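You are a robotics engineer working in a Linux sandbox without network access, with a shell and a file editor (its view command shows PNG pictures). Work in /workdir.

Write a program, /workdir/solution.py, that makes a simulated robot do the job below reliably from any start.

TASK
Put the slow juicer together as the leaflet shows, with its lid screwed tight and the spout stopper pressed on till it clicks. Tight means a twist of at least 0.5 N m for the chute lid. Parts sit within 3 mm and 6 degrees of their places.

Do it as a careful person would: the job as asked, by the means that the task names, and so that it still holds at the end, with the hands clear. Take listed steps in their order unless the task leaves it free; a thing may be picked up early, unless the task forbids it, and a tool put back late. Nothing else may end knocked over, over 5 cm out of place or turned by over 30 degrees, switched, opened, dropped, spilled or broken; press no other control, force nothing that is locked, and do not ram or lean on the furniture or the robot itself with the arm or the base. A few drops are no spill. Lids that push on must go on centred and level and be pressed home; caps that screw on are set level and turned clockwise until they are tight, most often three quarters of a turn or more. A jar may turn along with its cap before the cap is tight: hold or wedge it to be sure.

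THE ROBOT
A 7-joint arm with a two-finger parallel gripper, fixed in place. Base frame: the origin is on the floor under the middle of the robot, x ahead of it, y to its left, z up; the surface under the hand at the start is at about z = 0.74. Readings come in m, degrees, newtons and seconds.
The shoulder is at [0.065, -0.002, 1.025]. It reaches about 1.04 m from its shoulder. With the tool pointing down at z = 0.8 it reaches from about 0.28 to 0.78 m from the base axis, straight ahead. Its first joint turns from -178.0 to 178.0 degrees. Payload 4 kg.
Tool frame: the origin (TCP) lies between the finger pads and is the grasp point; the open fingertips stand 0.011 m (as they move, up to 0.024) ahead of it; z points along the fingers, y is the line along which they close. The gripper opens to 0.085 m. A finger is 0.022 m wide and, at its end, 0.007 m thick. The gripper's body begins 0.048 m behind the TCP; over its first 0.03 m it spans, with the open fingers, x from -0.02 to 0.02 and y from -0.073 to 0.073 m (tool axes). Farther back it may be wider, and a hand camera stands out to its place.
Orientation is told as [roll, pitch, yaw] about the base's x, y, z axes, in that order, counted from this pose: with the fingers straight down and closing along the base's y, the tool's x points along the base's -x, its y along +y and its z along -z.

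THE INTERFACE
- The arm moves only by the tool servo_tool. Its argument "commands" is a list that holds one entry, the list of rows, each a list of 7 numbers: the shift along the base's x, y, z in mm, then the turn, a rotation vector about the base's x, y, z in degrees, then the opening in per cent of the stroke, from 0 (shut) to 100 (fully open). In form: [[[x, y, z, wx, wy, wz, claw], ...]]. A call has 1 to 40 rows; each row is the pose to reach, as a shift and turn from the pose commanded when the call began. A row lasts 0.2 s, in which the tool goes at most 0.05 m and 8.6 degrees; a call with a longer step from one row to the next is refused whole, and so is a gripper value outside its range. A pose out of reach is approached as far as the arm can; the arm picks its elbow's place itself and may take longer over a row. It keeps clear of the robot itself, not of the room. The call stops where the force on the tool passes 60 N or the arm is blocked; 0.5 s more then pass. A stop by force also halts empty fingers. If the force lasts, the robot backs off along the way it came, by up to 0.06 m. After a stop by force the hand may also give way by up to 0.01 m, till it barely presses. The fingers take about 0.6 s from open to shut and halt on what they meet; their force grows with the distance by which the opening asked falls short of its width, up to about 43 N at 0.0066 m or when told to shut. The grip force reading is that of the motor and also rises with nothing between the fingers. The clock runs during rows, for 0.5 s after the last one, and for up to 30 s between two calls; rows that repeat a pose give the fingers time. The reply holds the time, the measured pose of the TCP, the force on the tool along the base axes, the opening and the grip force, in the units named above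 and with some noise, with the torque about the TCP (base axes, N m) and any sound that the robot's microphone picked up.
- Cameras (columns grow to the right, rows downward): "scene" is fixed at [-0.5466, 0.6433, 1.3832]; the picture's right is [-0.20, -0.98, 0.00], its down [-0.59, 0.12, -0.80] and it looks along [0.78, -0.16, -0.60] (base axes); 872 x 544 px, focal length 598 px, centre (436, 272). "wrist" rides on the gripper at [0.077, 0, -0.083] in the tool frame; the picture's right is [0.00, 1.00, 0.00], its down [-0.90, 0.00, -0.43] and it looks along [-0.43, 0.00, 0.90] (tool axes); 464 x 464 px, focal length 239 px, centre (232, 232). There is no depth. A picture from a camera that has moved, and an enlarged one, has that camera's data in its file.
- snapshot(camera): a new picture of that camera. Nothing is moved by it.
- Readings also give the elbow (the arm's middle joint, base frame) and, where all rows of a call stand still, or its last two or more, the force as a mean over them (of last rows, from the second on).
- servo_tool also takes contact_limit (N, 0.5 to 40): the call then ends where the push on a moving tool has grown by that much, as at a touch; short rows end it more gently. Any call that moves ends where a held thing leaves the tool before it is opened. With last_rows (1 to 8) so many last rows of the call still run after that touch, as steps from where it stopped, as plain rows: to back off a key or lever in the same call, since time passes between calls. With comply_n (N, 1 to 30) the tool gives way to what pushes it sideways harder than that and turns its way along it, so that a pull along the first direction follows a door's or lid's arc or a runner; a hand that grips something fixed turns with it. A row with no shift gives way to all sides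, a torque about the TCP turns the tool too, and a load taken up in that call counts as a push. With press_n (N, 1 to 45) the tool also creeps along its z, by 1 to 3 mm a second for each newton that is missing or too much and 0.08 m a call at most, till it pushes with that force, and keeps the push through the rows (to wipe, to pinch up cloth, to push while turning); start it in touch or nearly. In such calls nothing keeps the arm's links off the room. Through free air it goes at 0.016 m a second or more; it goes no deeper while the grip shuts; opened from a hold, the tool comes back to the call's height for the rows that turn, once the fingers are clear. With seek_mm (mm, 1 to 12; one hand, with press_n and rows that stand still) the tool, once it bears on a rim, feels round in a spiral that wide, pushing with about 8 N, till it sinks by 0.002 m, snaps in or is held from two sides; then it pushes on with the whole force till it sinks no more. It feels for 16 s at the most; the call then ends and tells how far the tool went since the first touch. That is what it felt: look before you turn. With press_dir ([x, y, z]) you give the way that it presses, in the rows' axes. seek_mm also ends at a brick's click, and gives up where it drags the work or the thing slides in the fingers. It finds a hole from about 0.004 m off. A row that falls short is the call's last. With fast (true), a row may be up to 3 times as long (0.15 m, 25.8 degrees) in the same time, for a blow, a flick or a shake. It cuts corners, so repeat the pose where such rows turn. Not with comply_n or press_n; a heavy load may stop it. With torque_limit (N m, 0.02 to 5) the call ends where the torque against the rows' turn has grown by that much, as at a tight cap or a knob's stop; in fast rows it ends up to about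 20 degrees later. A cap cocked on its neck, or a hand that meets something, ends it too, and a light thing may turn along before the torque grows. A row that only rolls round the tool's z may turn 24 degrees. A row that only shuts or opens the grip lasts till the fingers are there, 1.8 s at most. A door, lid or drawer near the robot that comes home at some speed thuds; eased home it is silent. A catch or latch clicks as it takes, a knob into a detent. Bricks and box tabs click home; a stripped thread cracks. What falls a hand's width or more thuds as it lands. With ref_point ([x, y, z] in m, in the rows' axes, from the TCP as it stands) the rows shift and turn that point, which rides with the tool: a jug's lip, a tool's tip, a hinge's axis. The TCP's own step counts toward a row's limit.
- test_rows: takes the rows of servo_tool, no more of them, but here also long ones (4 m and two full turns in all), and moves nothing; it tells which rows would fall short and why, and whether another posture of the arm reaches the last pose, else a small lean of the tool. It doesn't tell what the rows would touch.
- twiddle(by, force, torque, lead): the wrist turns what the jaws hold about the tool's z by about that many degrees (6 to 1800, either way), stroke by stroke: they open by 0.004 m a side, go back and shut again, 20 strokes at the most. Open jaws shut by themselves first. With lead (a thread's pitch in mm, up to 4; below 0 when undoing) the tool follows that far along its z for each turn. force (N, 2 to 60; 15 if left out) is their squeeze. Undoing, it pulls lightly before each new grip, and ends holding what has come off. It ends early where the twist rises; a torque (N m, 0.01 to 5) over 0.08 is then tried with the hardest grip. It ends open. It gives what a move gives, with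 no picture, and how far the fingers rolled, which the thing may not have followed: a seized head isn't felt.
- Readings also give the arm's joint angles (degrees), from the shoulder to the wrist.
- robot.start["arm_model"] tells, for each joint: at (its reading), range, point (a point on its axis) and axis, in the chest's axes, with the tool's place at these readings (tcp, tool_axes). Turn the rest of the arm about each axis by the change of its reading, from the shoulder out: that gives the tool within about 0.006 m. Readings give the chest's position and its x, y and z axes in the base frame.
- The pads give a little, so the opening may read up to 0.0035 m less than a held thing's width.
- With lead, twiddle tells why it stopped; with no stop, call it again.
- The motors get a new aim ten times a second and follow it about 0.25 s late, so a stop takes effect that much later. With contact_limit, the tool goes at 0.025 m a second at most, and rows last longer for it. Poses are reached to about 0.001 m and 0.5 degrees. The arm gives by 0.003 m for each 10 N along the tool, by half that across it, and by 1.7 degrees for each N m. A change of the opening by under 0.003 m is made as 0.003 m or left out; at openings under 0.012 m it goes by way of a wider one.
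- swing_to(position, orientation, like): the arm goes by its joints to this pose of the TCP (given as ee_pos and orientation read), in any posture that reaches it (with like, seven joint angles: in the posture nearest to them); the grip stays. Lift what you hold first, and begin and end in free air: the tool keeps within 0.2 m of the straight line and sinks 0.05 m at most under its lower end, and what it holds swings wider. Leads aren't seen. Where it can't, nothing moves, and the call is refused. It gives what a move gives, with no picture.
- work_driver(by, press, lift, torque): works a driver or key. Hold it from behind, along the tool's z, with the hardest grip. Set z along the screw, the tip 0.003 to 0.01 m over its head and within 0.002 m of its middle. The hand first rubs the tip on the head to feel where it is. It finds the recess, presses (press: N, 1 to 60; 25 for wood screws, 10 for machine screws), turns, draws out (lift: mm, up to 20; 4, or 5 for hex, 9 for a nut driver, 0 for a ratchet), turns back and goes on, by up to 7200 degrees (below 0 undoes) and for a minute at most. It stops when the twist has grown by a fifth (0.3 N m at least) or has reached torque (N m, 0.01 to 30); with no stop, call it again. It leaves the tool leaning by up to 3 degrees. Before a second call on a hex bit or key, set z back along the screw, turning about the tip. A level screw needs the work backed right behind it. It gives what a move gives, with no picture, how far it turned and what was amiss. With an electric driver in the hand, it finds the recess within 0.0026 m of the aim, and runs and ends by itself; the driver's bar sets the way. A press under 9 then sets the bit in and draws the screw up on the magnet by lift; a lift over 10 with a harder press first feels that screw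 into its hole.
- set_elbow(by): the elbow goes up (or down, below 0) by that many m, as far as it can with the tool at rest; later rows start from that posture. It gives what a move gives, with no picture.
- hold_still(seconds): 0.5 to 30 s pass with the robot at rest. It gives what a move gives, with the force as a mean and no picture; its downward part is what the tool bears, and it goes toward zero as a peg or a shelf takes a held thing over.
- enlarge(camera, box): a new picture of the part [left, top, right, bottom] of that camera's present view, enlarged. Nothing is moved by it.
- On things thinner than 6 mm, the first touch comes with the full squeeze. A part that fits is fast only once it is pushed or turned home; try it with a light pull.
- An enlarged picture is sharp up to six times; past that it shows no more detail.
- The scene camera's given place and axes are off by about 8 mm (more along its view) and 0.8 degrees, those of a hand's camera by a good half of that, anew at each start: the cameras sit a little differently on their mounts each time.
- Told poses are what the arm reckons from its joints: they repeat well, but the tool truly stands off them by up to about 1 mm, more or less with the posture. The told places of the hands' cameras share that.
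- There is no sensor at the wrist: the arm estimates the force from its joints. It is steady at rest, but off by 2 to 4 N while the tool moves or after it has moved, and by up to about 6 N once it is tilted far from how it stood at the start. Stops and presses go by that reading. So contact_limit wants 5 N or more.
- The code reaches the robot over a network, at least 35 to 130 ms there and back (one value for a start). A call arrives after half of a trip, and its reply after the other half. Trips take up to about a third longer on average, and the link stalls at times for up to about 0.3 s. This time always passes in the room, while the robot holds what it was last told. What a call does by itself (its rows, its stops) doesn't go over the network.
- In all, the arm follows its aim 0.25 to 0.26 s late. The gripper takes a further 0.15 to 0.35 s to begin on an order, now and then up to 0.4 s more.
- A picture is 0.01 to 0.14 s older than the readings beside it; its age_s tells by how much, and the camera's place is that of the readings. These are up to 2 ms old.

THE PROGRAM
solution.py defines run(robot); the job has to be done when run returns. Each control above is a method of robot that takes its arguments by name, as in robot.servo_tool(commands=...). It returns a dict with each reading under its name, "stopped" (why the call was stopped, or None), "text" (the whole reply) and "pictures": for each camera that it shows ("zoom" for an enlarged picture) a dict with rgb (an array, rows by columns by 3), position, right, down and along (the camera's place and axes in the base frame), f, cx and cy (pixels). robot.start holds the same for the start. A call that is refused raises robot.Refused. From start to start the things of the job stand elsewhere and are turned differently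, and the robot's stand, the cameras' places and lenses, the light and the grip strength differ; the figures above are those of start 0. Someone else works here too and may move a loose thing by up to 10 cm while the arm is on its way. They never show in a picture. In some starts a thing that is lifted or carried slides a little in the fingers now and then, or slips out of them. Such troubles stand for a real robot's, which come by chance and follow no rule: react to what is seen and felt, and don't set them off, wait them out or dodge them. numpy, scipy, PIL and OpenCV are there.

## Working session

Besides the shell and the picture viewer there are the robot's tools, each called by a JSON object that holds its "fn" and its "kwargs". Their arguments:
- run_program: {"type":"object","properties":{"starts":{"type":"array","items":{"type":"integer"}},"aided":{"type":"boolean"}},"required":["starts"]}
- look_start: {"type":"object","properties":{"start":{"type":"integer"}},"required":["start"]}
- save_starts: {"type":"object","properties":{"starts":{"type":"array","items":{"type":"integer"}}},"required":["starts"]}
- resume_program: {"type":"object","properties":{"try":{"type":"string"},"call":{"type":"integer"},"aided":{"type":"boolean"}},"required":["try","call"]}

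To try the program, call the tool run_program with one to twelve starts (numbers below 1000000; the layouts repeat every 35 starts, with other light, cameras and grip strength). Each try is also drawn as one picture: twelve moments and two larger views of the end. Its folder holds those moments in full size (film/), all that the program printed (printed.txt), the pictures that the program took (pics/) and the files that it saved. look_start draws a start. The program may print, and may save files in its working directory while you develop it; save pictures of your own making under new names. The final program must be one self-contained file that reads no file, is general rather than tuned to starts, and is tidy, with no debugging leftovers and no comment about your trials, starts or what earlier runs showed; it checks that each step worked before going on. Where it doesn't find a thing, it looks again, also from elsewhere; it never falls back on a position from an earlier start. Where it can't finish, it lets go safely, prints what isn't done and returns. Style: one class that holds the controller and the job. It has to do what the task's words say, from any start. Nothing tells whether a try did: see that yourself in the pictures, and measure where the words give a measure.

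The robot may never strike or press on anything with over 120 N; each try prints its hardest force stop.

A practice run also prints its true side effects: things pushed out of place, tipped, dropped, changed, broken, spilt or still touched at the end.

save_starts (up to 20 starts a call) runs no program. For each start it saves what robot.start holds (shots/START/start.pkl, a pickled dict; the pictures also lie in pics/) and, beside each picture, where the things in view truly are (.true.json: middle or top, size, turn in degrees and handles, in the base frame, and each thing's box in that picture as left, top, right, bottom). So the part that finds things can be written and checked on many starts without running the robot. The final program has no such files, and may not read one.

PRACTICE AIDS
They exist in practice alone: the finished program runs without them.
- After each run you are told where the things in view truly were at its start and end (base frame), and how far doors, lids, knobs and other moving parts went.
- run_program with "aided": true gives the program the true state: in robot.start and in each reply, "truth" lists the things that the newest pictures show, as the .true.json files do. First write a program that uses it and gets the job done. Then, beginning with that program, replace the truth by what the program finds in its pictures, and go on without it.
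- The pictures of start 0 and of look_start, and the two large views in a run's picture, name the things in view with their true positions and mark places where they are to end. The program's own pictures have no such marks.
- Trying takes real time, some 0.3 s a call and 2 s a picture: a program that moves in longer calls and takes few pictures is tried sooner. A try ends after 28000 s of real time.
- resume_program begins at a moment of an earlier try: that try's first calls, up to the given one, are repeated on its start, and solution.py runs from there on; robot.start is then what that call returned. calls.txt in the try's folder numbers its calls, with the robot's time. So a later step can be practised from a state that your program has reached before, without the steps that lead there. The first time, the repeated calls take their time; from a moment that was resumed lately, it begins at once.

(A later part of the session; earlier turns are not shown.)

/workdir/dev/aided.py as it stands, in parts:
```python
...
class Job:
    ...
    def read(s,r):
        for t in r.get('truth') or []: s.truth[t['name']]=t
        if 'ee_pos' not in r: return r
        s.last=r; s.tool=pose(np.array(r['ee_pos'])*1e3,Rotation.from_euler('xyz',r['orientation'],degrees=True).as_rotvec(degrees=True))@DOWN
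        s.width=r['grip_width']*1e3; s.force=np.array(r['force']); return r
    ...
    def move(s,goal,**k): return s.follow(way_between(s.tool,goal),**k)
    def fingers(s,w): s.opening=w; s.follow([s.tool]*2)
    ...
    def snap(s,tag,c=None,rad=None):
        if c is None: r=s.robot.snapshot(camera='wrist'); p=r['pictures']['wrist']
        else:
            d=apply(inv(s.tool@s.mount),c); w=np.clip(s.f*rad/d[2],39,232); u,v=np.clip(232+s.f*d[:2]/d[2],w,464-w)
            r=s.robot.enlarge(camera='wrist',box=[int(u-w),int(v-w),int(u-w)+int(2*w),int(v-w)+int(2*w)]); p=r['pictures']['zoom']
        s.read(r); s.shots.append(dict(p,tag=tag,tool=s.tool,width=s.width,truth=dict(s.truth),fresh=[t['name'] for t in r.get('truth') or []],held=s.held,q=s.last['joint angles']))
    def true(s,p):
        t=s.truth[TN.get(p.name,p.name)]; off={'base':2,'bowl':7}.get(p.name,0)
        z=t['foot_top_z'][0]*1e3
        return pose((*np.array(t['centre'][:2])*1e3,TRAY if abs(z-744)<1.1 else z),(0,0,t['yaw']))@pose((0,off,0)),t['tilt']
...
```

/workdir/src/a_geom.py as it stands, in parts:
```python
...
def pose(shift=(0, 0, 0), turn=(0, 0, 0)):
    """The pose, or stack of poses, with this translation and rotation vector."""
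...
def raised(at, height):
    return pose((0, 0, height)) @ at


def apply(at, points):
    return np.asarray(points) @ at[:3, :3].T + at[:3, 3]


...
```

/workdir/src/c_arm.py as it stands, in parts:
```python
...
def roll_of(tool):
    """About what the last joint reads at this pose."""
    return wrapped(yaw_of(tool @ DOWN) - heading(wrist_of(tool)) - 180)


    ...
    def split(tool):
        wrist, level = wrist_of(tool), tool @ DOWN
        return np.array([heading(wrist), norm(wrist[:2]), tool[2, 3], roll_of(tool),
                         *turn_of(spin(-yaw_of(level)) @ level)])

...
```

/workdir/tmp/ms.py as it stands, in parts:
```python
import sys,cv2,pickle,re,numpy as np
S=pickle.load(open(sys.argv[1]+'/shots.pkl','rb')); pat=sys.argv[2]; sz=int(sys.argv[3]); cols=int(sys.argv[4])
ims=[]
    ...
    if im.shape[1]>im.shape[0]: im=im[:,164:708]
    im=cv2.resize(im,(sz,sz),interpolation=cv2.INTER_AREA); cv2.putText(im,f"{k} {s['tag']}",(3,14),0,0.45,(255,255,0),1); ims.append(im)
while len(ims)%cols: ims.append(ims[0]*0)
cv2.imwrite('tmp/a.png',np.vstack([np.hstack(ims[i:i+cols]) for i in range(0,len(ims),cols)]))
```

{"fn": "run_program", "kwargs": {"starts": [0,1,2,3,6,9,11,16], "aided": true}}

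```text
start 0: the program ran to its end; ended at 323 s after 239 calls; force stops 0; side effects: none; picture: runs/014_start0/film.png
truly, at the start (base frame, m): juicer base middle [0.235, 0.514, 0.817], turned 27.0 degrees; juice cup middle [-0.053, 0.732, 0.786], turned -44.0 degrees; pulp cup middle [-0.122, 0.664, 0.786], turned -44.0 degrees; foam sieve middle [-0.009, 0.545, 0.756], turned -44.0 degrees; juicer bowl middle [0.075, 0.751, 0.781], turned -44.0 degrees; shaft seal middle [-0.068, 0.602, 0.75], turned -44.0 degrees; wiper cage middle [0.523, 0.226, 0.773], turned -61.0 degrees; strainer basket middle [0.403, 0.319, 0.777], turned -61.0 degrees; pressing auger middle [0.375, 0.218, 0.774], turned -61.0 degrees; feed hopper middle [0.053, 0.618, 0.764], turned -44.0 degrees; fruit pusher middle [0.432, 0.153, 0.792], turned -61.0 degrees; spout stopper middle [-0.033, 0.649, 0.753], turned -44.0 degrees; chute lid middle [0.526, 0.375, 0.784], turned -61.0 degrees
truly, at the end (base frame, m): juicer base middle [0.236, 0.514, 0.817], turned 27.0 degrees; juice cup middle [0.139, 0.467, 0.792], turned -83.0 degrees; pulp cup middle [0.331, 0.566, 0.792], turned -93.0 degrees; foam sieve middle [0.138, 0.467, 0.831], turned -73.0 degrees; juicer bowl middle [0.237, 0.51, 0.893], turned 25.0 degrees; wiper cage middle [0.236, 0.517, 0.889], turned -56.0 degrees; strainer basket middle [0.236, 0.517, 0.893], turned -87.0 degrees; pressing auger middle [0.234, 0.516, 0.902], turned -32.0 degrees; feed hopper middle [0.235, 0.517, 1.006], turned -64.0 degrees; fruit pusher middle [0.235, 0.516, 0.994], turned -33.0 degrees; spout stopper middle [0.156, 0.479, 0.899], turned -106.0 degrees; chute lid middle [0.236, 0.517, 0.96], turned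 -179.0 degrees

start 1: the program ran to its end; ended at 318 s after 226 calls; force stops 0; side effects: none; picture: runs/014_start1/film.png
truly, at the start (base frame, m): juicer base middle [0.406, 0.508, 0.817], turned 36.0 degrees; juice cup middle [0.103, 0.703, 0.786], turned -42.0 degrees; pulp cup middle [0.036, 0.633, 0.786], turned -42.0 degrees; foam sieve middle [0.154, 0.518, 0.756], turned -42.0 degrees; juicer bowl middle [0.231, 0.727, 0.781], turned -42.0 degrees; shaft seal middle [0.093, 0.573, 0.75], turned -42.0 degrees; wiper cage middle [0.69, 0.181, 0.773], turned -44.0 degrees; strainer basket middle [0.548, 0.235, 0.777], turned -44.0 degrees; pressing auger middle [0.551, 0.131, 0.774], turned -44.0 degrees; feed hopper middle [0.213, 0.594, 0.764], turned -42.0 degrees; fruit pusher middle [0.625, 0.085, 0.792], turned -44.0 degrees; spout stopper middle [0.126, 0.621, 0.753], turned -42.0 degrees; chute lid middle [0.65, 0.324, 0.784], turned -44.0 degrees; juicer bowl tray middle [0.172, 0.66, 0.748], turned -42.0 degrees
truly, at the end (base frame, m): juicer base middle [0.406, 0.508, 0.817], turned 36.0 degrees; juice cup middle [0.317, 0.447, 0.792], turned -75.0 degrees; pulp cup middle [0.492, 0.573, 0.792], turned -75.0 degrees; foam sieve middle [0.318, 0.447, 0.831], turned -45.0 degrees; juicer bowl middle [0.408, 0.504, 0.893], turned 34.0 degrees; wiper cage middle [0.404, 0.51, 0.889], turned -13.0 degrees; strainer basket middle [0.404, 0.511, 0.893], turned -43.0 degrees; pressing auger middle [0.405, 0.509, 0.902], turned -4.0 degrees; feed hopper middle [0.405, 0.51, 1.006], turned -54.0 degrees; fruit pusher middle [0.405, 0.509, 0.994], turned 6.0 degrees; spout stopper middle [0.332, 0.46, 0.898], turned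 -94.0 degrees; chute lid middle [0.405, 0.51, 0.96], turned -158.0 degrees

start 2: the program ran to its end; ended at 351 s after 259 calls; force stops 0; side effects: none; picture: runs/014_start2/film.png
truly, at the start (base frame, m): juicer base middle [0.401, 0.494, 0.817], turned -48.0 degrees; juice cup middle [0.041, 0.715, 0.786], turned -36.0 degrees; pulp cup middle [-0.018, 0.638, 0.786], turned -36.0 degrees; foam sieve middle [0.111, 0.536, 0.756], turned -36.0 degrees; juicer bowl middle [0.166, 0.752, 0.781], turned -36.0 degrees; shaft seal middle [0.045, 0.585, 0.75], turned -36.0 degrees; wiper cage middle [0.645, 0.183, 0.773], turned -37.0 degrees; strainer basket middle [0.497, 0.219, 0.777], turned -37.0 degrees; pressing auger middle [0.513, 0.116, 0.774], turned -37.0 degrees; feed hopper middle [0.162, 0.618, 0.764], turned -36.0 degrees; fruit pusher middle [0.592, 0.079, 0.792], turned -37.0 degrees; spout stopper middle [0.073, 0.636, 0.753], turned -36.0 degrees; chute lid middle [0.588, 0.32, 0.784], turned -37.0 degrees
truly, at the end (base frame, m): juicer base middle [0.401, 0.494, 0.817], turned -48.0 degrees; juice cup middle [0.33, 0.577, 0.792], turned -31.0 degrees; pulp cup middle [0.475, 0.415, 0.792], turned -49.0 degrees; foam sieve middle [0.329, 0.578, 0.831], turned -28.0 degrees; juicer bowl middle [0.398, 0.491, 0.893], turned -50.0 degrees; wiper cage middle [0.403, 0.495, 0.889], turned 34.0 degrees; strainer basket middle [0.404, 0.495, 0.893], turned -53.0 degrees; pressing auger middle [0.403, 0.496, 0.902], turned 2.0 degrees; feed hopper middle [0.405, 0.499, 1.011], turned -55.0 degrees; fruit pusher middle [0.403, 0.496, 1.047], turned 3.0 degrees; spout stopper middle [0.346, 0.562, 0.899], turned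 -45.0 degrees; chute lid middle [0.403, 0.495, 0.96], turned -163.0 degrees

start 3: the program ran to its end; ended at 325 s after 234 calls; force stops 0; side effects: none; picture: runs/014_start3/film.png
truly, at the start (base frame, m): juicer base middle [0.334, 0.519, 0.817], turned -151.0 degrees; juice cup middle [0.018, 0.749, 0.786], turned -51.0 degrees; pulp cup middle [-0.059, 0.69, 0.786], turned -51.0 degrees; foam sieve middle [0.039, 0.559, 0.756], turned -51.0 degrees; juicer bowl middle [0.147, 0.753, 0.781], turned -51.0 degrees; shaft seal middle [-0.013, 0.623, 0.75], turned -51.0 degrees; wiper cage middle [0.602, 0.227, 0.773], turned -53.0 degrees; strainer basket middle [0.47, 0.303, 0.777], turned -53.0 degrees; pressing auger middle [0.457, 0.199, 0.774], turned -53.0 degrees; feed hopper middle [0.109, 0.624, 0.764], turned -51.0 degrees; fruit pusher middle [0.522, 0.142, 0.792], turned -53.0 degrees; spout stopper middle [0.028, 0.665, 0.753], turned -51.0 degrees; chute lid middle [0.586, 0.374, 0.784], turned -53.0 degrees; juicer tray middle [0.548, 0.274, 0.748], turned -53.0 degrees
truly, at the end (base frame, m): juicer base middle [0.334, 0.519, 0.817], turned -151.0 degrees; juice cup middle [0.43, 0.571, 0.792], turned -90.0 degrees; pulp cup middle [0.239, 0.465, 0.792], turned -95.0 degrees; foam sieve middle [0.43, 0.571, 0.831], turned -63.0 degrees; juicer bowl middle [0.332, 0.524, 0.893], turned -152.0 degrees; wiper cage middle [0.335, 0.517, 0.889], turned 17.0 degrees; strainer basket middle [0.336, 0.517, 0.893], turned 31.0 degrees; pressing auger middle [0.335, 0.518, 0.902], turned -19.0 degrees; feed hopper middle [0.334, 0.518, 1.006], turned -72.0 degrees; fruit pusher middle [0.334, 0.518, 0.994], turned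 -5.0 degrees; spout stopper middle [0.412, 0.558, 0.898], turned -104.0 degrees; chute lid middle [0.334, 0.517, 0.96], turned -177.0 degrees

start 6: the program ran to its end; ended at 374 s after 247 calls; force stops 0; side effects: none; picture: runs/014_start6/film.png
truly, at the start (base frame, m): juicer base middle [0.449, -0.013, 0.817], turned 176.0 degrees; juice cup middle [0.457, 0.429, 0.786], turned -97.0 degrees; pulp cup middle [0.361, 0.443, 0.786], turned -97.0 degrees; foam sieve middle [0.334, 0.281, 0.756], turned -97.0 degrees; juicer bowl middle [0.549, 0.338, 0.781], turned -97.0 degrees; shaft seal middle [0.344, 0.363, 0.75], turned -97.0 degrees; wiper cage middle [0.463, -0.353, 0.773], turned -101.0 degrees; strainer basket middle [0.431, -0.204, 0.777], turned -101.0 degrees; pressing auger middle [0.345, -0.264, 0.774], turned -101.0 degrees; feed hopper middle [0.43, 0.276, 0.764], turned -97.0 degrees; fruit pusher middle [0.347, -0.35, 0.792], turned -101.0 degrees; spout stopper middle [0.403, 0.363, 0.753], turned -97.0 degrees; chute lid middle [0.561, -0.241, 0.784], turned -101.0 degrees; juicer tray middle [0.462, -0.281, 0.748], turned -101.0 degrees
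truly, at the end (base frame, m): juicer base middle [0.449, -0.013, 0.817], turned 176.0 degrees; juice cup middle [0.556, -0.022, 0.792], turned -140.0 degrees; pulp cup middle [0.341, -0.005, 0.792], turned -154.0 degrees; foam sieve middle [0.356, 0.261, 0.756], turned -136.0 degrees; juicer bowl middle [0.451, -0.009, 0.893], turned 175.0 degrees; wiper cage middle [0.451, -0.015, 0.889], turned -47.0 degrees; strainer basket middle [0.451, -0.015, 0.893], turned -73.0 degrees; pressing auger middle [0.45, -0.015, 0.902], turned -84.0 degrees; feed hopper middle [0.449, -0.015, 1.006], turned -116.0 degrees; fruit pusher middle [0.449, -0.015, 0.994], turned -71.0 degrees; spout stopper middle [0.537, -0.023, 0.898], turned -151.0 degrees; chute lid middle [0.449, -0.015, 0.96], turned 133.0 degrees

start 9: the program ran to its end; ended at 352 s after 230 calls; force stops 0; side effects: none; picture: runs/014_start9/film.png
truly, at the start (base frame, m): juicer base middle [0.354, 0.54, 0.817], turned -116.0 degrees; juice cup middle [0.013, 0.798, 0.786], turned -37.0 degrees; pulp cup middle [-0.047, 0.722, 0.786], turned -37.0 degrees; foam sieve middle [0.081, 0.619, 0.756], turned -37.0 degrees; juicer bowl middle [0.137, 0.834, 0.781], turned -37.0 degrees; shaft seal middle [0.015, 0.668, 0.75], turned -37.0 degrees; wiper cage middle [0.593, 0.272, 0.773], turned -46.0 degrees; strainer basket middle [0.453, 0.332, 0.777], turned -46.0 degrees; pressing auger middle [0.452, 0.227, 0.774], turned -46.0 degrees; feed hopper middle [0.133, 0.7, 0.764], turned -37.0 degrees; fruit pusher middle [0.524, 0.178, 0.792], turned -46.0 degrees; spout stopper middle [0.043, 0.719, 0.753], turned -37.0 degrees; chute lid middle [0.559, 0.416, 0.784],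 turned -46.0 degrees; juicer tray middle [0.534, 0.312, 0.748], turned -46.0 degrees
truly, at the end (base frame, m): juicer base middle [0.354, 0.54, 0.817], turned -116.0 degrees; juice cup middle [0.403, 0.637, 0.792], turned -76.0 degrees; pulp cup middle [0.309, 0.442, 0.792], turned -75.0 degrees; foam sieve middle [0.404, 0.637, 0.831], turned -46.0 degrees; juicer bowl middle [0.35, 0.543, 0.893], turned -117.0 degrees; wiper cage middle [0.356, 0.538, 0.889], turned -67.0 degrees; strainer basket middle [0.356, 0.539, 0.893], turned -54.0 degrees; pressing auger middle [0.356, 0.539, 0.902], turned -15.0 degrees; feed hopper middle [0.356, 0.539, 1.006], turned -56.0 degrees; fruit pusher middle [0.356, 0.539, 0.994], turned -7.0 degrees; spout stopper middle [0.396, 0.617, 0.898], turned -18.0 degrees; chute lid middle [0.356, 0.539, 0.96], turned -172.0 degrees

start 11: the program ran to its end; ended at 356 s after 246 calls; force stops 0; side effects: none; picture: runs/014_start11/film.png
truly, at the start (base frame, m): juicer base middle [0.277, 0.535, 0.817], turned -177.0 degrees; juice cup middle [-0.011, 0.795, 0.786], turned -45.0 degrees; pulp cup middle [-0.081, 0.728, 0.786], turned -45.0 degrees; foam sieve middle [0.031, 0.608, 0.756], turned -45.0 degrees; juicer bowl middle [0.118, 0.813, 0.781], turned -45.0 degrees; shaft seal middle [-0.027, 0.666, 0.75], turned -45.0 degrees; wiper cage middle [0.571, 0.272, 0.773], turned -43.0 degrees; strainer basket middle [0.428, 0.324, 0.777], turned -43.0 degrees; pressing auger middle [0.433, 0.219, 0.774], turned -43.0 degrees; feed hopper middle [0.094, 0.681, 0.764], turned -45.0 degrees; fruit pusher middle [0.508, 0.174, 0.792], turned -43.0 degrees; spout stopper middle [0.008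, 0.713, 0.753], turned -45.0 degrees; chute lid middle [0.529, 0.414, 0.784], turned -43.0 degrees; juicer tray middle [0.51, 0.309, 0.748], turned -43.0 degrees
truly, at the end (base frame, m): juicer base middle [0.277, 0.535, 0.817], turned -177.0 degrees; juice cup middle [0.386, 0.539, 0.792], turned -127.0 degrees; pulp cup middle [0.17, 0.527, 0.792], turned -117.0 degrees; foam sieve middle [0.387, 0.54, 0.831], turned -92.0 degrees; juicer bowl middle [0.277, 0.54, 0.893], turned -179.0 degrees; wiper cage middle [0.275, 0.532, 0.889], turned 32.0 degrees; strainer basket middle [0.276, 0.533, 0.893], turned 13.0 degrees; pressing auger middle [0.277, 0.532, 0.902], turned -8.0 degrees; feed hopper middle [0.276, 0.533, 1.006], turned -57.0 degrees; fruit pusher middle [0.276, 0.533, 0.994], turned 3.0 degrees; spout stopper middle [0.364, 0.535, 0.898], turned -126.0 degrees; chute lid middle [0.276, 0.533, 0.96], turned -163.0 degrees

start 16: the program ran to its end; ended at 343 s after 251 calls; force stops 0; side effects: none; picture: runs/014_start16/film.png
truly, at the start (base frame, m): juicer base middle [0.534, 0.127, 0.817], turned 124.0 degrees; juice cup middle [0.455, 0.52, 0.786], turned -90.0 degrees; pulp cup middle [0.358, 0.522, 0.786], turned -90.0 degrees; foam sieve middle [0.352, 0.358, 0.756], turned -90.0 degrees; juicer bowl middle [0.558, 0.441, 0.781], turned -90.0 degrees; shaft seal middle [0.352, 0.44, 0.75], turned -90.0 degrees; wiper cage middle [0.448, -0.283, 0.773], turned -96.0 degrees; strainer basket middle [0.404, -0.137, 0.777], turned -96.0 degrees; pressing auger middle [0.323, -0.204, 0.774], turned -96.0 degrees; feed hopper middle [0.448, 0.365, 0.764], turned -90.0 degrees; fruit pusher middle [0.332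, -0.29, 0.792], turned -96.0 degrees; spout stopper middle [0.41, 0.448, 0.753], turned -90.0 degrees; chute lid middle [0.537, -0.165, 0.784], turned -96.0 degrees; juicer tray middle [0.441, -0.212, 0.748], turned -96.0 degrees
truly, at the end (base frame, m): juicer base middle [0.534, 0.128, 0.817], turned 123.0 degrees; juice cup middle [0.594, 0.036, 0.792], turned -162.0 degrees; pulp cup middle [0.473, 0.217, 0.792], turned 180.0 degrees; foam sieve middle [0.595, 0.036, 0.831], turned -166.0 degrees; juicer bowl middle [0.538, 0.13, 0.893], turned 122.0 degrees; wiper cage middle [0.531, 0.129, 0.889], turned -5.0 degrees; strainer basket middle [0.532, 0.128, 0.893], turned -9.0 degrees; pressing auger middle [0.533, 0.126, 0.902], turned -46.0 degrees; feed hopper middle [0.506, 0.4, 0.778], turned -1.0 degrees; spout stopper middle [0.578, 0.053, 0.898], turned -174.0 degrees; chute lid middle [0.531, 0.128, 0.96], turned 146.0 degrees
```

```bash
cd /workdir; for k in 0 1 2 3 6 9 11 16; do echo "== $k"; awk '/^[a-z]/{n=$1" "$2" lean "$(NF-6)} /MOVED|LOST|ok False|no plan|two stages|heard|push |pressed|turned/{print n": "$0} /STOP/{if($0!~/torque grew/)print n": "$0} /in hand/{ if ($0!~/tilt [012] /) print n": "$0} /short/{if($2>3)print n": "$0}' runs/014_start$k/printed.txt | sed 's/ q \[.*//; s/  */ /g' | cut -c1-200; grep -m1 ' F ' runs/014_start$k/printed.txt | cut -c1-22; done
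```

```text
== 0
spout stopper lean 0: push 19 None -36.909767604991316 45.1 [ 6.1 6.5 -10.7]
shaft seal lean 0: short 3.6 [-0.8 -0.6 7.3]
shaft seal lean 0: pressed 156.0 [-2.3 -7.1 32.6]
wiper cage lean 0: short 38.8 [-1.3 1.3 1.8]
chute lid lean 0: turned 131 0.56/-167 0.64/-171 0.69/-175 0.77/-179 0.75/-180 0.53/-179 0.55/-180 1.03/-180 0.94/-180 0.77/-180 0.45/-179 0.73/-180
   w 61.1 61.1 F 42 in
== 1
spout stopper lean 0: push 5 snap -19.36436370084339 19.4 [ 0.4 1.3 -1.9]
shaft seal lean 0: short 3.4 [-0.1 -0.3 6. ]
shaft seal lean 0: pressed 155.70000000000005 [-3.7 -6.1 31.4]
chute lid lean 0: turned 134 0.50/-151 0.77/-155 0.92/-158 0.80/-158 0.62/-158 0.49/-158 0.83/-158 0.75/-158 0.53/-158 0.32/-158 0.58/-158 0.92/-158
   w 61.1 61.1 F 43 in
== 2
pulp cup lean 0: STOP 54.9 stopped in row 5: the held thing left the tool; the commanded pose is now the measured one [-17.3 638.6 977.8]
pulp cup lean 0: LOST at [-17.3 638.6 977.8] from [-18. 638. 743.5] now [-16. 638. 743.5] 0
spout stopper lean 0: push 24 None -28.225406214993914 29.0 [ 3. -8.7 -13.2]
shaft seal lean 0: short 4.1 [ 0.4 -0.6 5.8]
shaft seal lean 0: pressed 155.5999999999999 [-5.8 -8.7 32.1]
wiper cage lean 0: short 38.7 [-0.8 -0.8 -1.5]
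chute lid lean 0: turned 135 0.53/-156 0.74/-159 0.75/-163 0.89/-163 0.59/-163 0.42/-163 0.56/-163 0.91/-163 0.72/-163 0.65/-163 0.49/-163 0.75/-163
hopper 303.7 lean 0: w 5.2 4.8 F 33 in hand [ 3.1 1.4 -5.7] tilt 3
hopper 303.7 lean 0: short 16.9 [0.7 0.9 0. ]
pusher 328.3 lean 10: short 53.4 [-1.4 0.2 0.7]
   w 61.2 60.8 F 35 in
== 3
spout stopper lean 0: push 13 snap -22.126585395134097 22.1 [-2.3 -4.6 -1.8]
shaft seal lean 0: short 4.1 [ 0.9 -0.3 7. ]
shaft seal lean 0: pressed 156.29999999999995 [-2.5 -6.2 29.4]
chute lid lean 0: turned 134 0.35/-168 0.80/-172 0.76/-175 0.88/-178 0.96/-178 0.72/-178 0.57/-178 0.60/-178 0.96/-178 0.64/-178 0.56/-178 0.48/-178
hopper 276.7 lean 0: w 5.5 5.5 F 38 in hand [-1.1 0. -1.7] tilt 3
   w 61.6 61.6 F 39 in
== 6
foam sieve lean 0: STOP 89.9 stopped in row 4: the held thing left the tool; the commanded pose is now the measured one [334.4 281.6 916. ]
foam sieve lean 0: w 62.0 0.0 F 32 in hand [ 25.2 -27.3 -144. ] tilt 137
foam sieve lean 0: LOST at [334.4 281.6 916. ] from [334. 281. 743.5] now [359. 254. 738.] 137
spout stopper lean 0: push 7 snap -16.188440203706804 14.6 [-2.1 -0.1 -3. ]
shaft seal lean 0: short 3.4 [0.6 1. 6.6]
shaft seal lean 0: pressed 156.10000000000002 [-5.3 0.1 31.8]
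auger 232.1 lean 0: STOP 245.2 stopped in row 14: the held thing left the tool; the commanded pose is now the measured one [ 449.1 -14.7 1025.3]
auger 232.1 lean 0: LOST at [ 449.1 -14.7 1025.3] from [ 345. -264. 743.5] now [449. -15. 872.] 0
chute lid lean 0: turned 136 0.51/143 0.53/140 0.78/137 0.72/134 0.83/132 0.66/132 0.34/132 0.26/132 0.73/132 0.56/132 0.45/132 0.50/132
   w 61.7 60.5 F 36 in
== 9
spout stopper lean 10: push 10 snap -19.56892049980249 15.4 [-0.3 -4.5 -0.7]
shaft seal lean 0: short 4.2 [ 0.3 -0.2 5.2]
shaft seal lean 0: pressed 156.0 [-3.5 -9.1 32.3]
chute lid lean 0: turned 132 0.51/-161 0.58/-165 0.72/-168 0.81/-172 0.76/-173 0.59/-173 0.47/-173 0.84/-173 0.71/-173 0.53/-173 0.42/-173 0.74/-173
   w 61.5 61.5 F 35 in
== 11
bowl 90.5 lean 25: w 5.1 4.7 F 38 in hand [ 4.6 0.8 -7.1] tilt 4
bowl 90.5 lean 25: short 38.4 [ 0.2 -0.3 -0.7]
bowl 115.5 lean 0: w 4.0 4.0 F 36 in hand [ 0.7 1. -1.2] tilt 4
spout stopper lean 5: push 11 snap -18.148889554411777 20.2 [-1.9 -1.2 -3.2]
shaft seal lean 0: short 3.7 [ 1.3 -1. 5.8]
shaft seal lean 0: pressed 156.10000000000002 [-2.1 -8. 32. ]
chute lid lean 0: turned 134 0.25/-154 0.65/-158 0.78/-162 0.78/-163 0.53/-163 0.64/-163 0.99/-163 0.81/-163 0.60/-163 0.50/-163 0.72/-163 0.81/-163
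   w 61.2 61.2 F 40 in
== 16
spout stopper lean 0: heard snap 131.1
spout stopper lean 0: push 24 None -31.78756597091657 34.8 [ -7.7 4.1 -12.6]
shaft seal lean 0: MOVED at [-5. 6. 0.] -1.0000000000000142 0
shaft seal lean 0: ok False 3.4815796218806554
shaft seal lean 0: short 5.2 [-1.7 1.3 9.9]
shaft seal lean 0: pressed 156.29999999999995 [-8.2 -2.2 33.6]
chute lid lean 0: turned 139 0.69/153 0.62/150 0.63/150 0.73/146 0.81/146 0.74/146 0.64/146 0.43/146 0.80/146 1.06/146 0.62/146 0.65/146
hopper 303.1 lean 0: MOVED hover [-35. 51. -22.5] 5.999999999999986 65
hopper 309.2 lean 0: MOVED hover [ 70. -4. -11.] 70.0 65
hopper 310.7 lean 0: MOVED hover [ 12. -10. 5.] 15.999999999999998 65
hopper 312.3 lean 0: MOVED at [11. -2. -2.] -3.0 65
hopper 312.3 lean 0: ok False 15.308661406919782
pusher 318.0 lean 0: w 31.7 31.2 F 36 in hand [ 0.9 -2.6 -1. ] tilt 4
pusher 318.0 lean 0: short 51.8 [-0.8 -1.7 0.4]
pusher 318.0 lean 0: heard thud 343.4
   w 61.1 60.5 F 33 in
```

```bash
cd /workdir; for k in 0 2; do grep -A6 '^spout' runs/014_start$k/printed.txt | cut -c1-130 | head -6; done; grep -A30 '^chute lid' runs/014_start16/printed.txt | cut -c1-130 | grep -v '^ *$'; for k in 2 6 11 16 0; do echo == $k; grep -B1 'in hand' runs/014_start$k/printed.txt | grep 'in hand' | sed 's/ q .*//; s/  */ /g; s/in hand//; s/F [0-9]*//' | tr '\n' ';'; echo; done
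cat > tmp/mm.py <<'E'
import sys,cv2,pickle,re,numpy as np,glob
# size cols  run:regex ...
sz=int(sys.argv[1]); cols=int(sys.argv[2]); ims=[]
for a in sys.argv[3:]:
  r,pat=a.split(':',1)
  for d in sorted(glob.glob('runs/'+r)):
    for k,s in enumerate(pickle.load(open(d+'/shots.pkl','rb'))):
        if not re.search(pat,f"{k} {s['tag']}"): continue
        im=s['rgb'][:,:,::-1]
        if im.shape[1]>im.shape[0]: im=im[:,164:708]
        im=cv2.resize(im,(sz,sz),interpolation=cv2.INTER_AREA); cv2.putText(im,f"{d.split('start')[-1]}/{k} {s['tag']}",(3,14),0,0.45,(255,255,0),1); ims.append(im)
while len(ims)%cols: ims.append(ims[0]*0)
cv2.imwrite('tmp/a.png',np.vstack([np.hstack(ims[i:i+cols]) for i in range(0,len(ims),cols)]))
E
python tmp/mm.py 300 5 '014_start[021]:stopper.(held|done)' '014_start16:hopper.wide'
```

```text
spout stopper 100.5 lean 0 costs 0.0 0.0 rolls 8 -32
   w 20.8 20.8 F 43 in hand [-0.5  0.8  1. ] tilt 0 q [-18.  53.  65.  -1.] [ -9.  86.  64. -36.]
   short -0.5 [-1.5 -0.7  7.1]
   push 19 None -36.909767604991316 45.1 [  6.1   6.5 -10.7]
   done [-1.  -0.4  1. ] tilt 0 yaw -131
shaft seal 137.3 lean 0 costs 0.0 0.8 rolls 4 26
spout stopper 127.8 lean 0 costs 0.0 0.0 rolls 25 39
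   w 20.9 20.9 F 37 in hand [0.1 1.2 0.7] tilt 0 q [ 4. 61. 60. 28.] [ 7. 47. 83. 42.]
   short 2.8 [-0.6 -3.3  1.3]
   push 24 None -28.225406214993914 29.0 [  3.   -8.7 -13.2]
   off by 6.687301398920111 [64.8, 49.0, 5.5, 48.3, -4.4, 82.5, 41.0]
   done [1.3 3.4 1. ] tilt 0 yaw 3
chute lid 261.5 lean 0 costs 0.0 0.0 rolls 3 -1
   w 47.7 47.7 F 35 in hand [ 0.1 -0.5 -0. ] tilt 0 q [-27.  92.  49. -17.] [-42.  75.  81. -17.]
   short -0.6 [3.1 0.  2.7]
   STOP 290.4 stopped in row 24: the torque grew by the amount asked; the commanded pose is now the measured one [530.  127.7 983.
   turned 139 0.69/153 0.62/150 0.63/150 0.73/146 0.81/146 0.74/146 0.64/146 0.43/146 0.80/146 1.06/146 0.62/146 0.65/146
   done [ 2.5 -0.1  0. ] tilt 0 yaw 22
hopper 303.1 lean 0 costs 0.0 0.0 rolls -3 -4
   MOVED hover [-35.   51.  -22.5] 5.999999999999986 65
hopper 309.2 lean 0 costs 0.0 0.0 rolls -3 -4
   MOVED hover [ 70.  -4. -11.] 70.0 65
hopper 310.7 lean 0 costs 0.0 0.0 rolls -5 -4
   MOVED hover [ 12. -10.   5.] 15.999999999999998 65
hopper 312.3 lean 0 costs 0.0 0.0 rolls 3 -4
   MOVED at [11. -2. -2.] -3.0 65
   ok False 15.308661406919782
pusher 318.0 lean 0 costs 0.0 0.0 rolls 1 -1
   w 31.7 31.2 F 36 in hand [ 0.9 -2.6 -1. ] tilt 4 q [-10. 112.  40.  -6.] [-34.  53. 102. -12.]
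   short 51.8 [-0.8 -1.7  0.4]
   heard thud 343.4
   done [ 285.5 -703.6 -223. ] tilt 84 yaw -63
== 2
 w 61.2 60.8   [-0.8 -0.7 0.2] tilt 0; w 61.2 9.9   [ 1. -0.6 -156. ] tilt 0; w 62.4 62.4   [-0.5 0.3 -0. ] tilt 0; w 62.9 62.9   [-0.6 0.8 0.3] tilt 0; w 4.3 4.3   [-0.2 0.9 -0.9] tilt 1; w 20.9 20.9   [0.1 1.2 0.7] tilt 0; w 29.5 29.5   [ 0. -0.9 1.2] tilt 0; w 5.6 5.6   [-0.7 -0.8 -0.2] tilt 0; w 4.3 4.3   [-0.7 0.9 -0.2] tilt 0; w 18.1 18.1   [-0.3 0.6 0.5] tilt 1; w 48.0 48.0   [-0.3 -0.3 -0.3] tilt 0; w 5.2 4.8   [ 3.1 1.4 -5.7] tilt 3; w 31.6 31.6   [0.2 0.5 0. ] tilt 0;
== 6
 w 61.7 60.5   [-0.3 0.9 0.1] tilt 0; w 62.3 62.3   [ 0.1 -1.6 0.9] tilt 0; w 62.0 0.0   [ 25.2 -27.3 -144. ] tilt 137; w 3.1 3.1   [ 0.6 -1.2 -0.3] tilt 0; w 20.8 20.8   [ 0.3 -0.1 -0. ] tilt 0; w 30.1 30.1   [ 0.1 -0.5 -0.1] tilt 0; w 5.3 4.7   [ 0.2 1.1 -2.8] tilt 2; w 4.3 4.3   [-0.8 -0.1 -0. ] tilt 0; w 17.7 0.0   [ 0.6 -0.2 -79.5] tilt 0; w 17.7 17.7   [ 0.8 0.4 -0.9] tilt 0; w 47.7 47.7   [ 0.4 0.4 -0.2] tilt 0; w 5.3 4.7   [ 1.3 -2.3 -4.8] tilt 2; w 31.6 31.6   [ 0.9 -1.3 0.4] tilt 0;
== 11
 w 61.2 61.2   [0.6 0.7 0.4] tilt 1; w 62.3 62.3   [-0.2 0.5 -0.1] tilt 0; w 61.9 60.8   [ 0.1 -0.2 0.4] tilt 0; w 5.1 4.7   [ 4.6 0.8 -7.1] tilt 4; w 4.0 4.0   [ 0.7 1. -1.2] tilt 4; w 20.7 20.7   [-0.4 0.4 0.4] tilt 0; w 29.6 29.3   [ 0.5 -0.1 0.2] tilt 0; w 4.7 4.7   [-1.3 -1.7 -0.1] tilt 0; w 3.6 3.6   [0.6 0.5 0.1] tilt 1; w 18.1 18.1   [0.9 0.1 0.6] tilt 0; w 47.7 47.7   [-0.3 0. 0.5] tilt 1; w 5.5 5.5   [-1.2 -0.4 -1.4] tilt 2; w 31.2 31.2   [0.1 0.2 0. ] tilt 1;
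== 16
 w 61.1 60.5   [ 0.7 -0.5 1. ] tilt 0; w 62.4 62.1   [-0.5 -1.3 2.3] tilt 1; w 62.1 62.1   [-0.7 -1. 0.3] tilt 0; w 3.2 3.2   [-0.2 -1.7 -0.9] tilt 1; w 20.8 20.8   [-0.4 -1.1 0.8] tilt 0; w 30.1 29.6   [1.2 1. 0.2] tilt 0; w 6.1 5.1   [-1.7 0.1 -2.2] tilt 2; w 4.5 4.5   [ 0.3 -0.3 0.1] tilt 0; w 17.6 17.6   [-0.1 0.1 0.6] tilt 0; w 47.7 47.7   [ 0.1 -0.5 -0. ] tilt 0; w 31.7 31.2   [ 0.9 -2.6 -1. ] tilt 4;
== 0
 w 61.1 61.1   [-0.6 0.8 0.3] tilt 0; w 62.4 62.4   [ 0.6 -0.6 0.2] tilt 0; w 61.9 61.9   [0.3 0.1 0.6] tilt 0; w 4.0 4.0   [-0.1 1. -1. ] tilt 1; w 20.8 20.8   [-0.5 0.8 1. ] tilt 0; w 30.0 30.0   [-0.4 0.1 -0.1] tilt 0; w 4.8 4.8   [ 0.1 -0.3 0.1] tilt 1; w 4.4 4.4   [-1.8 0.8 0.1] tilt 1; w 17.6 17.6   [-0. 0.2 0.5] tilt 0; w 47.7 47.7   [-1. 0.3 -0.2] tilt 0; w 5.3 5.3   [ 0.3 -0. 0.1] tilt 1; w 31.3 31.3   [-0.2 0.2 0.2] tilt 1;
```

View /workdir/tmp/a.png

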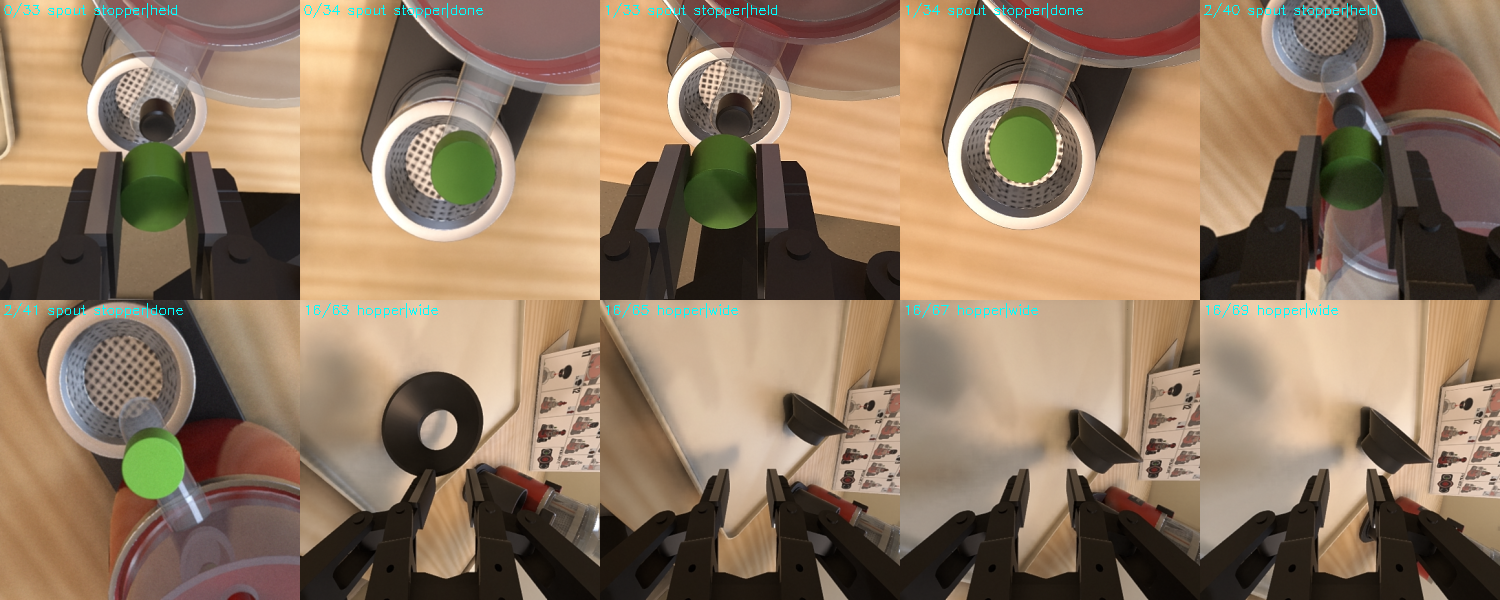

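```bash
cd /workdir; python - <<'E'
import pickle
S=pickle.load(open('runs/014_start16/shots.pkl','rb'))
for n in ('feed hopper','shaft seal'):
    last=None
    for k,s in enumerate(S):
        if n in s['fresh']:
            t=s['truth'][n]; c=(t['centre'],t['yaw'],t['tilt'])
            if c!=last: print(n,k,s['tag'],c,'last seen',prev if last else '')
            last=c; prev=k,s['tag']
E
for k in 0 2; do awk '/enlarge|snapshot/{n++; if(n=='$((k==0?34:41))')p=5} p>0{print; p--}' runs/014_start$k/calls.txt; done;  python tmp/mm.py 400 3 '014_start16:seal.(wide|hover|at)'
```

```text
feed hopper 0 base|wide ([0.448, 0.365, 0.764], -90.0, 0) last seen 
feed hopper 32 spout stopper|at ([0.376, 0.385, 0.764], -89.0, 0) last seen (31, 'spout stopper|hover')
feed hopper 37 shaft seal|at ([0.373, 0.394, 0.778], -102.0, 65) last seen (36, 'shaft seal|hover')
feed hopper 38 shaft seal|wide ([0.372, 0.394, 0.778], -112.0, 65) last seen (37, 'shaft seal|at')
feed hopper 40 shaft seal|at ([0.372, 0.395, 0.777], -112.0, 65) last seen (39, 'shaft seal|hover')
feed hopper 41 shaft seal|held ([0.368, 0.396, 0.777], -111.0, 65) last seen (40, 'shaft seal|at')
feed hopper 63 hopper|wide ([0.41, 0.415, 0.778], -94.0, 65) last seen (62, 'chute lid|done')
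feed hopper 64 hopper|hover ([0.413, 0.416, 0.778], -84.0, 65) last seen (63, 'hopper|wide')
feed hopper 65 hopper|wide ([0.482, 0.413, 0.778], -14.0, 65) last seen (64, 'hopper|hover')
feed hopper 66 hopper|hover ([0.483, 0.412, 0.778], -14.0, 65) last seen (65, 'hopper|wide')
feed hopper 67 hopper|wide ([0.495, 0.402, 0.778], 2.0, 65) last seen (66, 'hopper|hover')
feed hopper 71 hopper|at ([0.506, 0.4, 0.778], -1.0, 65) last seen (70, 'hopper|hover')
shaft seal 0 base|wide ([0.352, 0.44, 0.75], -90.0, 0) last seen 
shaft seal 37 shaft seal|at ([0.347, 0.446, 0.75], -91.0, 0) last seen (36, 'shaft seal|hover')
shaft seal 41 shaft seal|held ([0.533, 0.127, 0.924], -136.0, 0) last seen (40, 'shaft seal|at')
shaft seal 42 shaft seal|done ([0.533, 0.126, 0.866], -136.0, 0) last seen (41, 'shaft seal|held')
86 116.0 s enlarge
87 117.9 s servo_tool
88 118.7 s servo_tool
89 119.4 s servo_tool
90 120.2 s servo_tool
97 137.1 s enlarge
98 138.7 s servo_tool
99 139.7 s servo_tool
100 143.4 s servo_tool
101 144.2 s servo_tool
```

View /workdir/tmp/a.png

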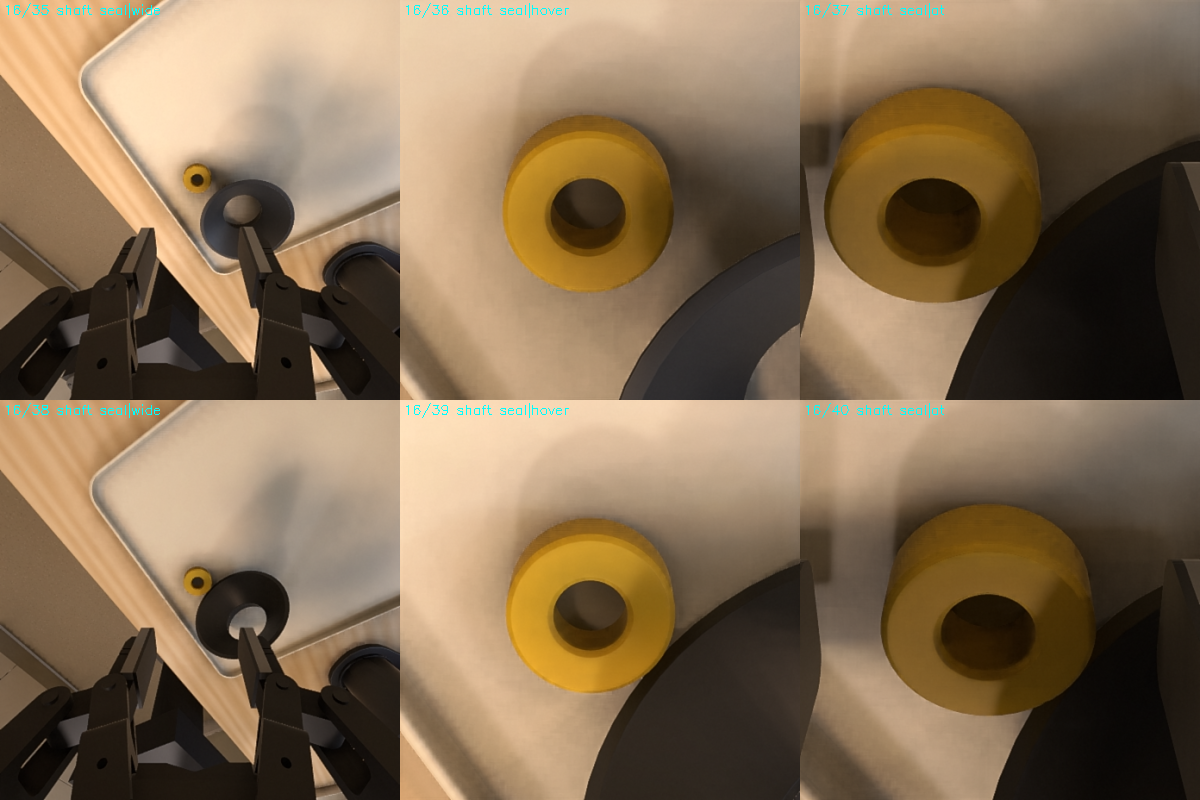

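```bash
cd /workdir; sed -n 100,107p runs/014_start2/calls.txt; cat > solution.py <<'E'
import sys; sys.path.insert(0,'/workdir/dev')
from aided import *
def run(robot):
    s=Job.__new__(Job); s.robot=robot; s.truth={}; s.shots=[]; s.read(robot.start); s.opening=0
    s.read(robot.snapshot(camera='scene')); s.snap('a')
    B=s.true(BOWL)[0]
    def log(t):
        s.read(robot.enlarge(camera='wrist',box=[0,0,464,464])) if t!='.' else 0
        print(t,apply(inv(B),s.tool[:3,3]),'F',s.force@B[:3,:3],s.last.get('heard',''),'bowl tilt',s.truth['juicer bowl']['tilt'],'stopper',s.truth['spout stopper']['foot_top_z'],s.truth['spout stopper']['tilt'])
    log('s'); c=s.tool[:3,3].copy(); s.fingers(32); s.move(raised(s.tool,45)); log('up')
    T=min((B@pose((0,0,52+24+2),(0,0,a))@DOWN for a in (90,-90)),key=lambda T:abs(roll_of(T))); T[:2,3]=c[:2]+B[:2,0]*7
    s.opening=15; s.move(raised(T,25)); s.move(T,contact_limit=8); s.move(T); log('at')
    def step(dx,dz): return s.read(robot.servo_tool(commands=[[[*(B[:2,0]*dx),-dz,0,0,0,100*15/STROKE]]]))
    for i in range(5): step(2,0); log('.')
    for i in range(14):
        r=step(.9,1.5); log('.')
        if r.get('heard') or s.force[2]>35: break
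    log('e'); step(-10-.9*i,-1.5*i); s.move(raised(s.tool,40)); log('e')
    pickle.dump(s.shots,open('shots.pkl','wb'))
E
```

```text
100 143.4 s servo_tool
101 144.2 s servo_tool
102 144.2 s enlarge
103 146.4 s servo_tool
104 147.2 s servo_tool
105 147.9 s servo_tool
106 148.7 s servo_tool
107 149.4 s servo_tool
```

{"fn": "resume_program", "kwargs": {"try": "014_start0", "call": 87, "aided": true}}

```text
start 0: the program crashed; ended at 118 s after 2 calls; force stops 0; side effects: juicer stopper is still touched; picture: runs/015_start0/film.png
truly, at the start (base frame, m): juicer base middle [0.235, 0.514, 0.817], turned 27.0 degrees; juice cup middle [-0.053, 0.732, 0.786], turned -44.0 degrees; pulp cup middle [-0.122, 0.664, 0.786], turned -44.0 degrees; foam sieve middle [-0.009, 0.545, 0.756], turned -44.0 degrees; juicer bowl middle [0.075, 0.751, 0.781], turned -44.0 degrees; shaft seal middle [-0.068, 0.602, 0.75], turned -44.0 degrees; wiper cage middle [0.523, 0.226, 0.773], turned -61.0 degrees; strainer basket middle [0.403, 0.319, 0.777], turned -61.0 degrees; pressing auger middle [0.375, 0.218, 0.774], turned -61.0 degrees; feed hopper middle [0.053, 0.618, 0.764], turned -44.0 degrees; fruit pusher middle [0.432, 0.153, 0.792], turned -61.0 degrees; spout stopper middle [-0.033, 0.649, 0.753], turned -44.0 degrees; chute lid middle [0.526, 0.375, 0.784], turned -61.0 degrees
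truly, at the end (base frame, m): juicer base middle [0.235, 0.514, 0.817], turned 27.0 degrees; juice cup middle [0.139, 0.467, 0.792], turned -83.0 degrees; pulp cup middle [0.331, 0.566, 0.792], turned -93.0 degrees; foam sieve middle [0.138, 0.467, 0.831], turned -73.0 degrees; juicer bowl middle [0.236, 0.511, 0.893], turned 26.0 degrees; shaft seal middle [-0.068, 0.602, 0.75], turned -44.0 degrees; wiper cage middle [0.523, 0.226, 0.773], turned -61.0 degrees; strainer basket middle [0.403, 0.319, 0.777], turned -61.0 degrees; pressing auger middle [0.375, 0.218, 0.774], turned -61.0 degrees; feed hopper middle [0.053, 0.618, 0.764], turned -44.0 degrees; fruit pusher middle [0.432, 0.153, 0.792], turned -61.0 degrees; spout stopper middle [0.155, 0.479, 0.899], turned -104.0 degrees; chute lid middle [0.526, 0.375, 0.784], turned -61.0 degrees; juicer bowl tray middle [0.015, 0.687, 0.748], turned -44.0 degrees; juicer tray middle [0.476, 0.28, 0.748], turned -61.0 degrees; juicer leaflet middle [0.505, 0.757, 0.873], turned -55.0 degrees
Traceback (most recent call last):
  File "solution.py", line 5, in run
    s.read(robot.snapshot(camera='scene')); s.snap('a')
                                            ~~~~~~^^^^^
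  File "/workdir/dev/aided.py", line 45, in snap
    s.read(r); s.shots.append(dict(p,tag=tag,tool=s.tool,width=s.width,truth=dict(s.truth),fresh=[t['name'] for t in r.get('truth') or []],held=s.held,q=s.last['joint angles']))
                                                                                                                                                ^^^^^^
AttributeError: 'Job' object has no attribute 'held'
```

```bash
cd /workdir; sed -i 's/s.opening=0$/s.opening=0; s.held=None/' solution.py
```

```text
(no output)
```

{"fn": "resume_program", "kwargs": {"try": "014_start0", "call": 87, "aided": true}}

```text
start 0: the program ran to its end; ended at 141 s after 32 calls; force stops 0; side effects: none; picture: runs/016_start0/film.png
truly, at the start (base frame, m): juicer base middle [0.235, 0.514, 0.817], turned 27.0 degrees; juice cup middle [-0.053, 0.732, 0.786], turned -44.0 degrees; pulp cup middle [-0.122, 0.664, 0.786], turned -44.0 degrees; foam sieve middle [-0.009, 0.545, 0.756], turned -44.0 degrees; juicer bowl middle [0.075, 0.751, 0.781], turned -44.0 degrees; shaft seal middle [-0.068, 0.602, 0.75], turned -44.0 degrees; wiper cage middle [0.523, 0.226, 0.773], turned -61.0 degrees; strainer basket middle [0.403, 0.319, 0.777], turned -61.0 degrees; pressing auger middle [0.375, 0.218, 0.774], turned -61.0 degrees; feed hopper middle [0.053, 0.618, 0.764], turned -44.0 degrees; fruit pusher middle [0.432, 0.153, 0.792], turned -61.0 degrees; spout stopper middle [-0.033, 0.649, 0.753], turned -44.0 degrees; chute lid middle [0.526, 0.375, 0.784], turned -61.0 degrees
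truly, at the end (base frame, m): juicer base middle [0.236, 0.514, 0.817], turned 27.0 degrees; juice cup middle [0.139, 0.467, 0.792], turned -83.0 degrees; pulp cup middle [0.331, 0.566, 0.792], turned -93.0 degrees; foam sieve middle [0.138, 0.467, 0.831], turned -73.0 degrees; juicer bowl middle [0.236, 0.51, 0.893], turned 27.0 degrees; shaft seal middle [-0.068, 0.602, 0.75], turned -44.0 degrees; wiper cage middle [0.523, 0.226, 0.773], turned -61.0 degrees; strainer basket middle [0.403, 0.319, 0.777], turned -61.0 degrees; pressing auger middle [0.375, 0.218, 0.774], turned -61.0 degrees; feed hopper middle [0.053, 0.618, 0.764], turned -44.0 degrees; fruit pusher middle [0.432, 0.153, 0.792], turned -61.0 degrees; spout stopper middle [0.155, 0.477, 0.898], turned -100.0 degrees; chute lid middle [0.526, 0.375, 0.784], turned -61.0 degrees; juicer bowl tray middle [0.015, 0.687, 0.748], turned -44.0 degrees; juicer tray middle [0.476, 0.28, 0.748], turned -61.0 degrees
s [-87.4  -0.2  63. ] F [-1.7  0.   7.1]  bowl tilt 1 stopper [0.89, 0.908] 0
up [-87.3  -0.7 105. ] F [-1.   0.8 -0.7]  bowl tilt 0 stopper [0.89, 0.908] 0
at [-80.5  -0.7  78.1] F [0.3 0.1 4. ]  bowl tilt 0 stopper [0.89, 0.908] 0
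. [-79.6  -0.   78.3] F [-1.4 -0.3  4.5]  bowl tilt 0 stopper [0.89, 0.908] 0
. [-77.1  -0.4  78.2] F [-1.8 -0.3  6.1]  bowl tilt 0 stopper [0.89, 0.908] 1
. [-76.1  -0.2  78.3] F [-4.1  0.3  4.8]  bowl tilt 0 stopper [0.89, 0.908] 0
. [-74.3  -0.3  78.4] F [-5.1 -0.3  5. ]  bowl tilt 0 stopper [0.89, 0.908] 0
. [-74.2  -0.2  78.4] F [-7.9 -1.1  5.3]  bowl tilt 0 stopper [0.89, 0.908] 0
. [-74.1  -0.2  78.4] F [-10.3  -2.2   7.6]  bowl tilt 0 stopper [0.89, 0.908] 0
. [-74.2  -0.2  78.3] F [-10.9  -2.9  10.9]  bowl tilt 0 stopper [0.89, 0.908] 0
. [-74.   -0.   78.2] F [-13.2  -4.2  12.9]  bowl tilt 0 stopper [0.89, 0.908] 1
. [-74.   -0.   78.2] F [-14.9  -4.5  16.4]  bowl tilt 0 stopper [0.89, 0.908] 1
. [-74.    0.1  78.1] F [-16.   -6.2  18.6]  bowl tilt 0 stopper [0.89, 0.908] 1
. [-73.9   0.1  78. ] F [-17.3  -6.   20.6]  bowl tilt 0 stopper [0.89, 0.908] 1
. [-73.7   0.1  77.9] F [-18.7  -6.   24. ]  bowl tilt 0 stopper [0.89, 0.908] 2
. [-73.6   0.3  77.8] F [-19.7  -7.6  25.8]  bowl tilt 0 stopper [0.889, 0.909] 3
. [-73.2   0.4  77.4] F [-21.1  -7.4  28.9]  bowl tilt 0 stopper [0.888, 0.909] 5
. [-72.6   0.5  77.4] F [-21.7  -7.   30.6]  bowl tilt 0 stopper [0.888, 0.909] 7
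. [-71.4   1.1  77.2] F [-22.2  -7.3  32.1]  bowl tilt 0 stopper [0.888, 0.909] 7
. [-71.2   1.2  77. ] F [-23.   -8.4  34.3]  bowl tilt 0 stopper [0.888, 0.909] 7
. [-71.    1.2  77. ] F [-24.4  -8.3  37.7]  bowl tilt 0 stopper [0.888, 0.909] 7
e [-71.    1.2  77. ] F [-24.4  -8.3  37.7]  bowl tilt 0 stopper [0.888, 0.909] 8
e [-80.4   0.3 115.9] F [0.1 1.1 0.1]  bowl tilt 0 stopper [0.889, 0.907] 0
```

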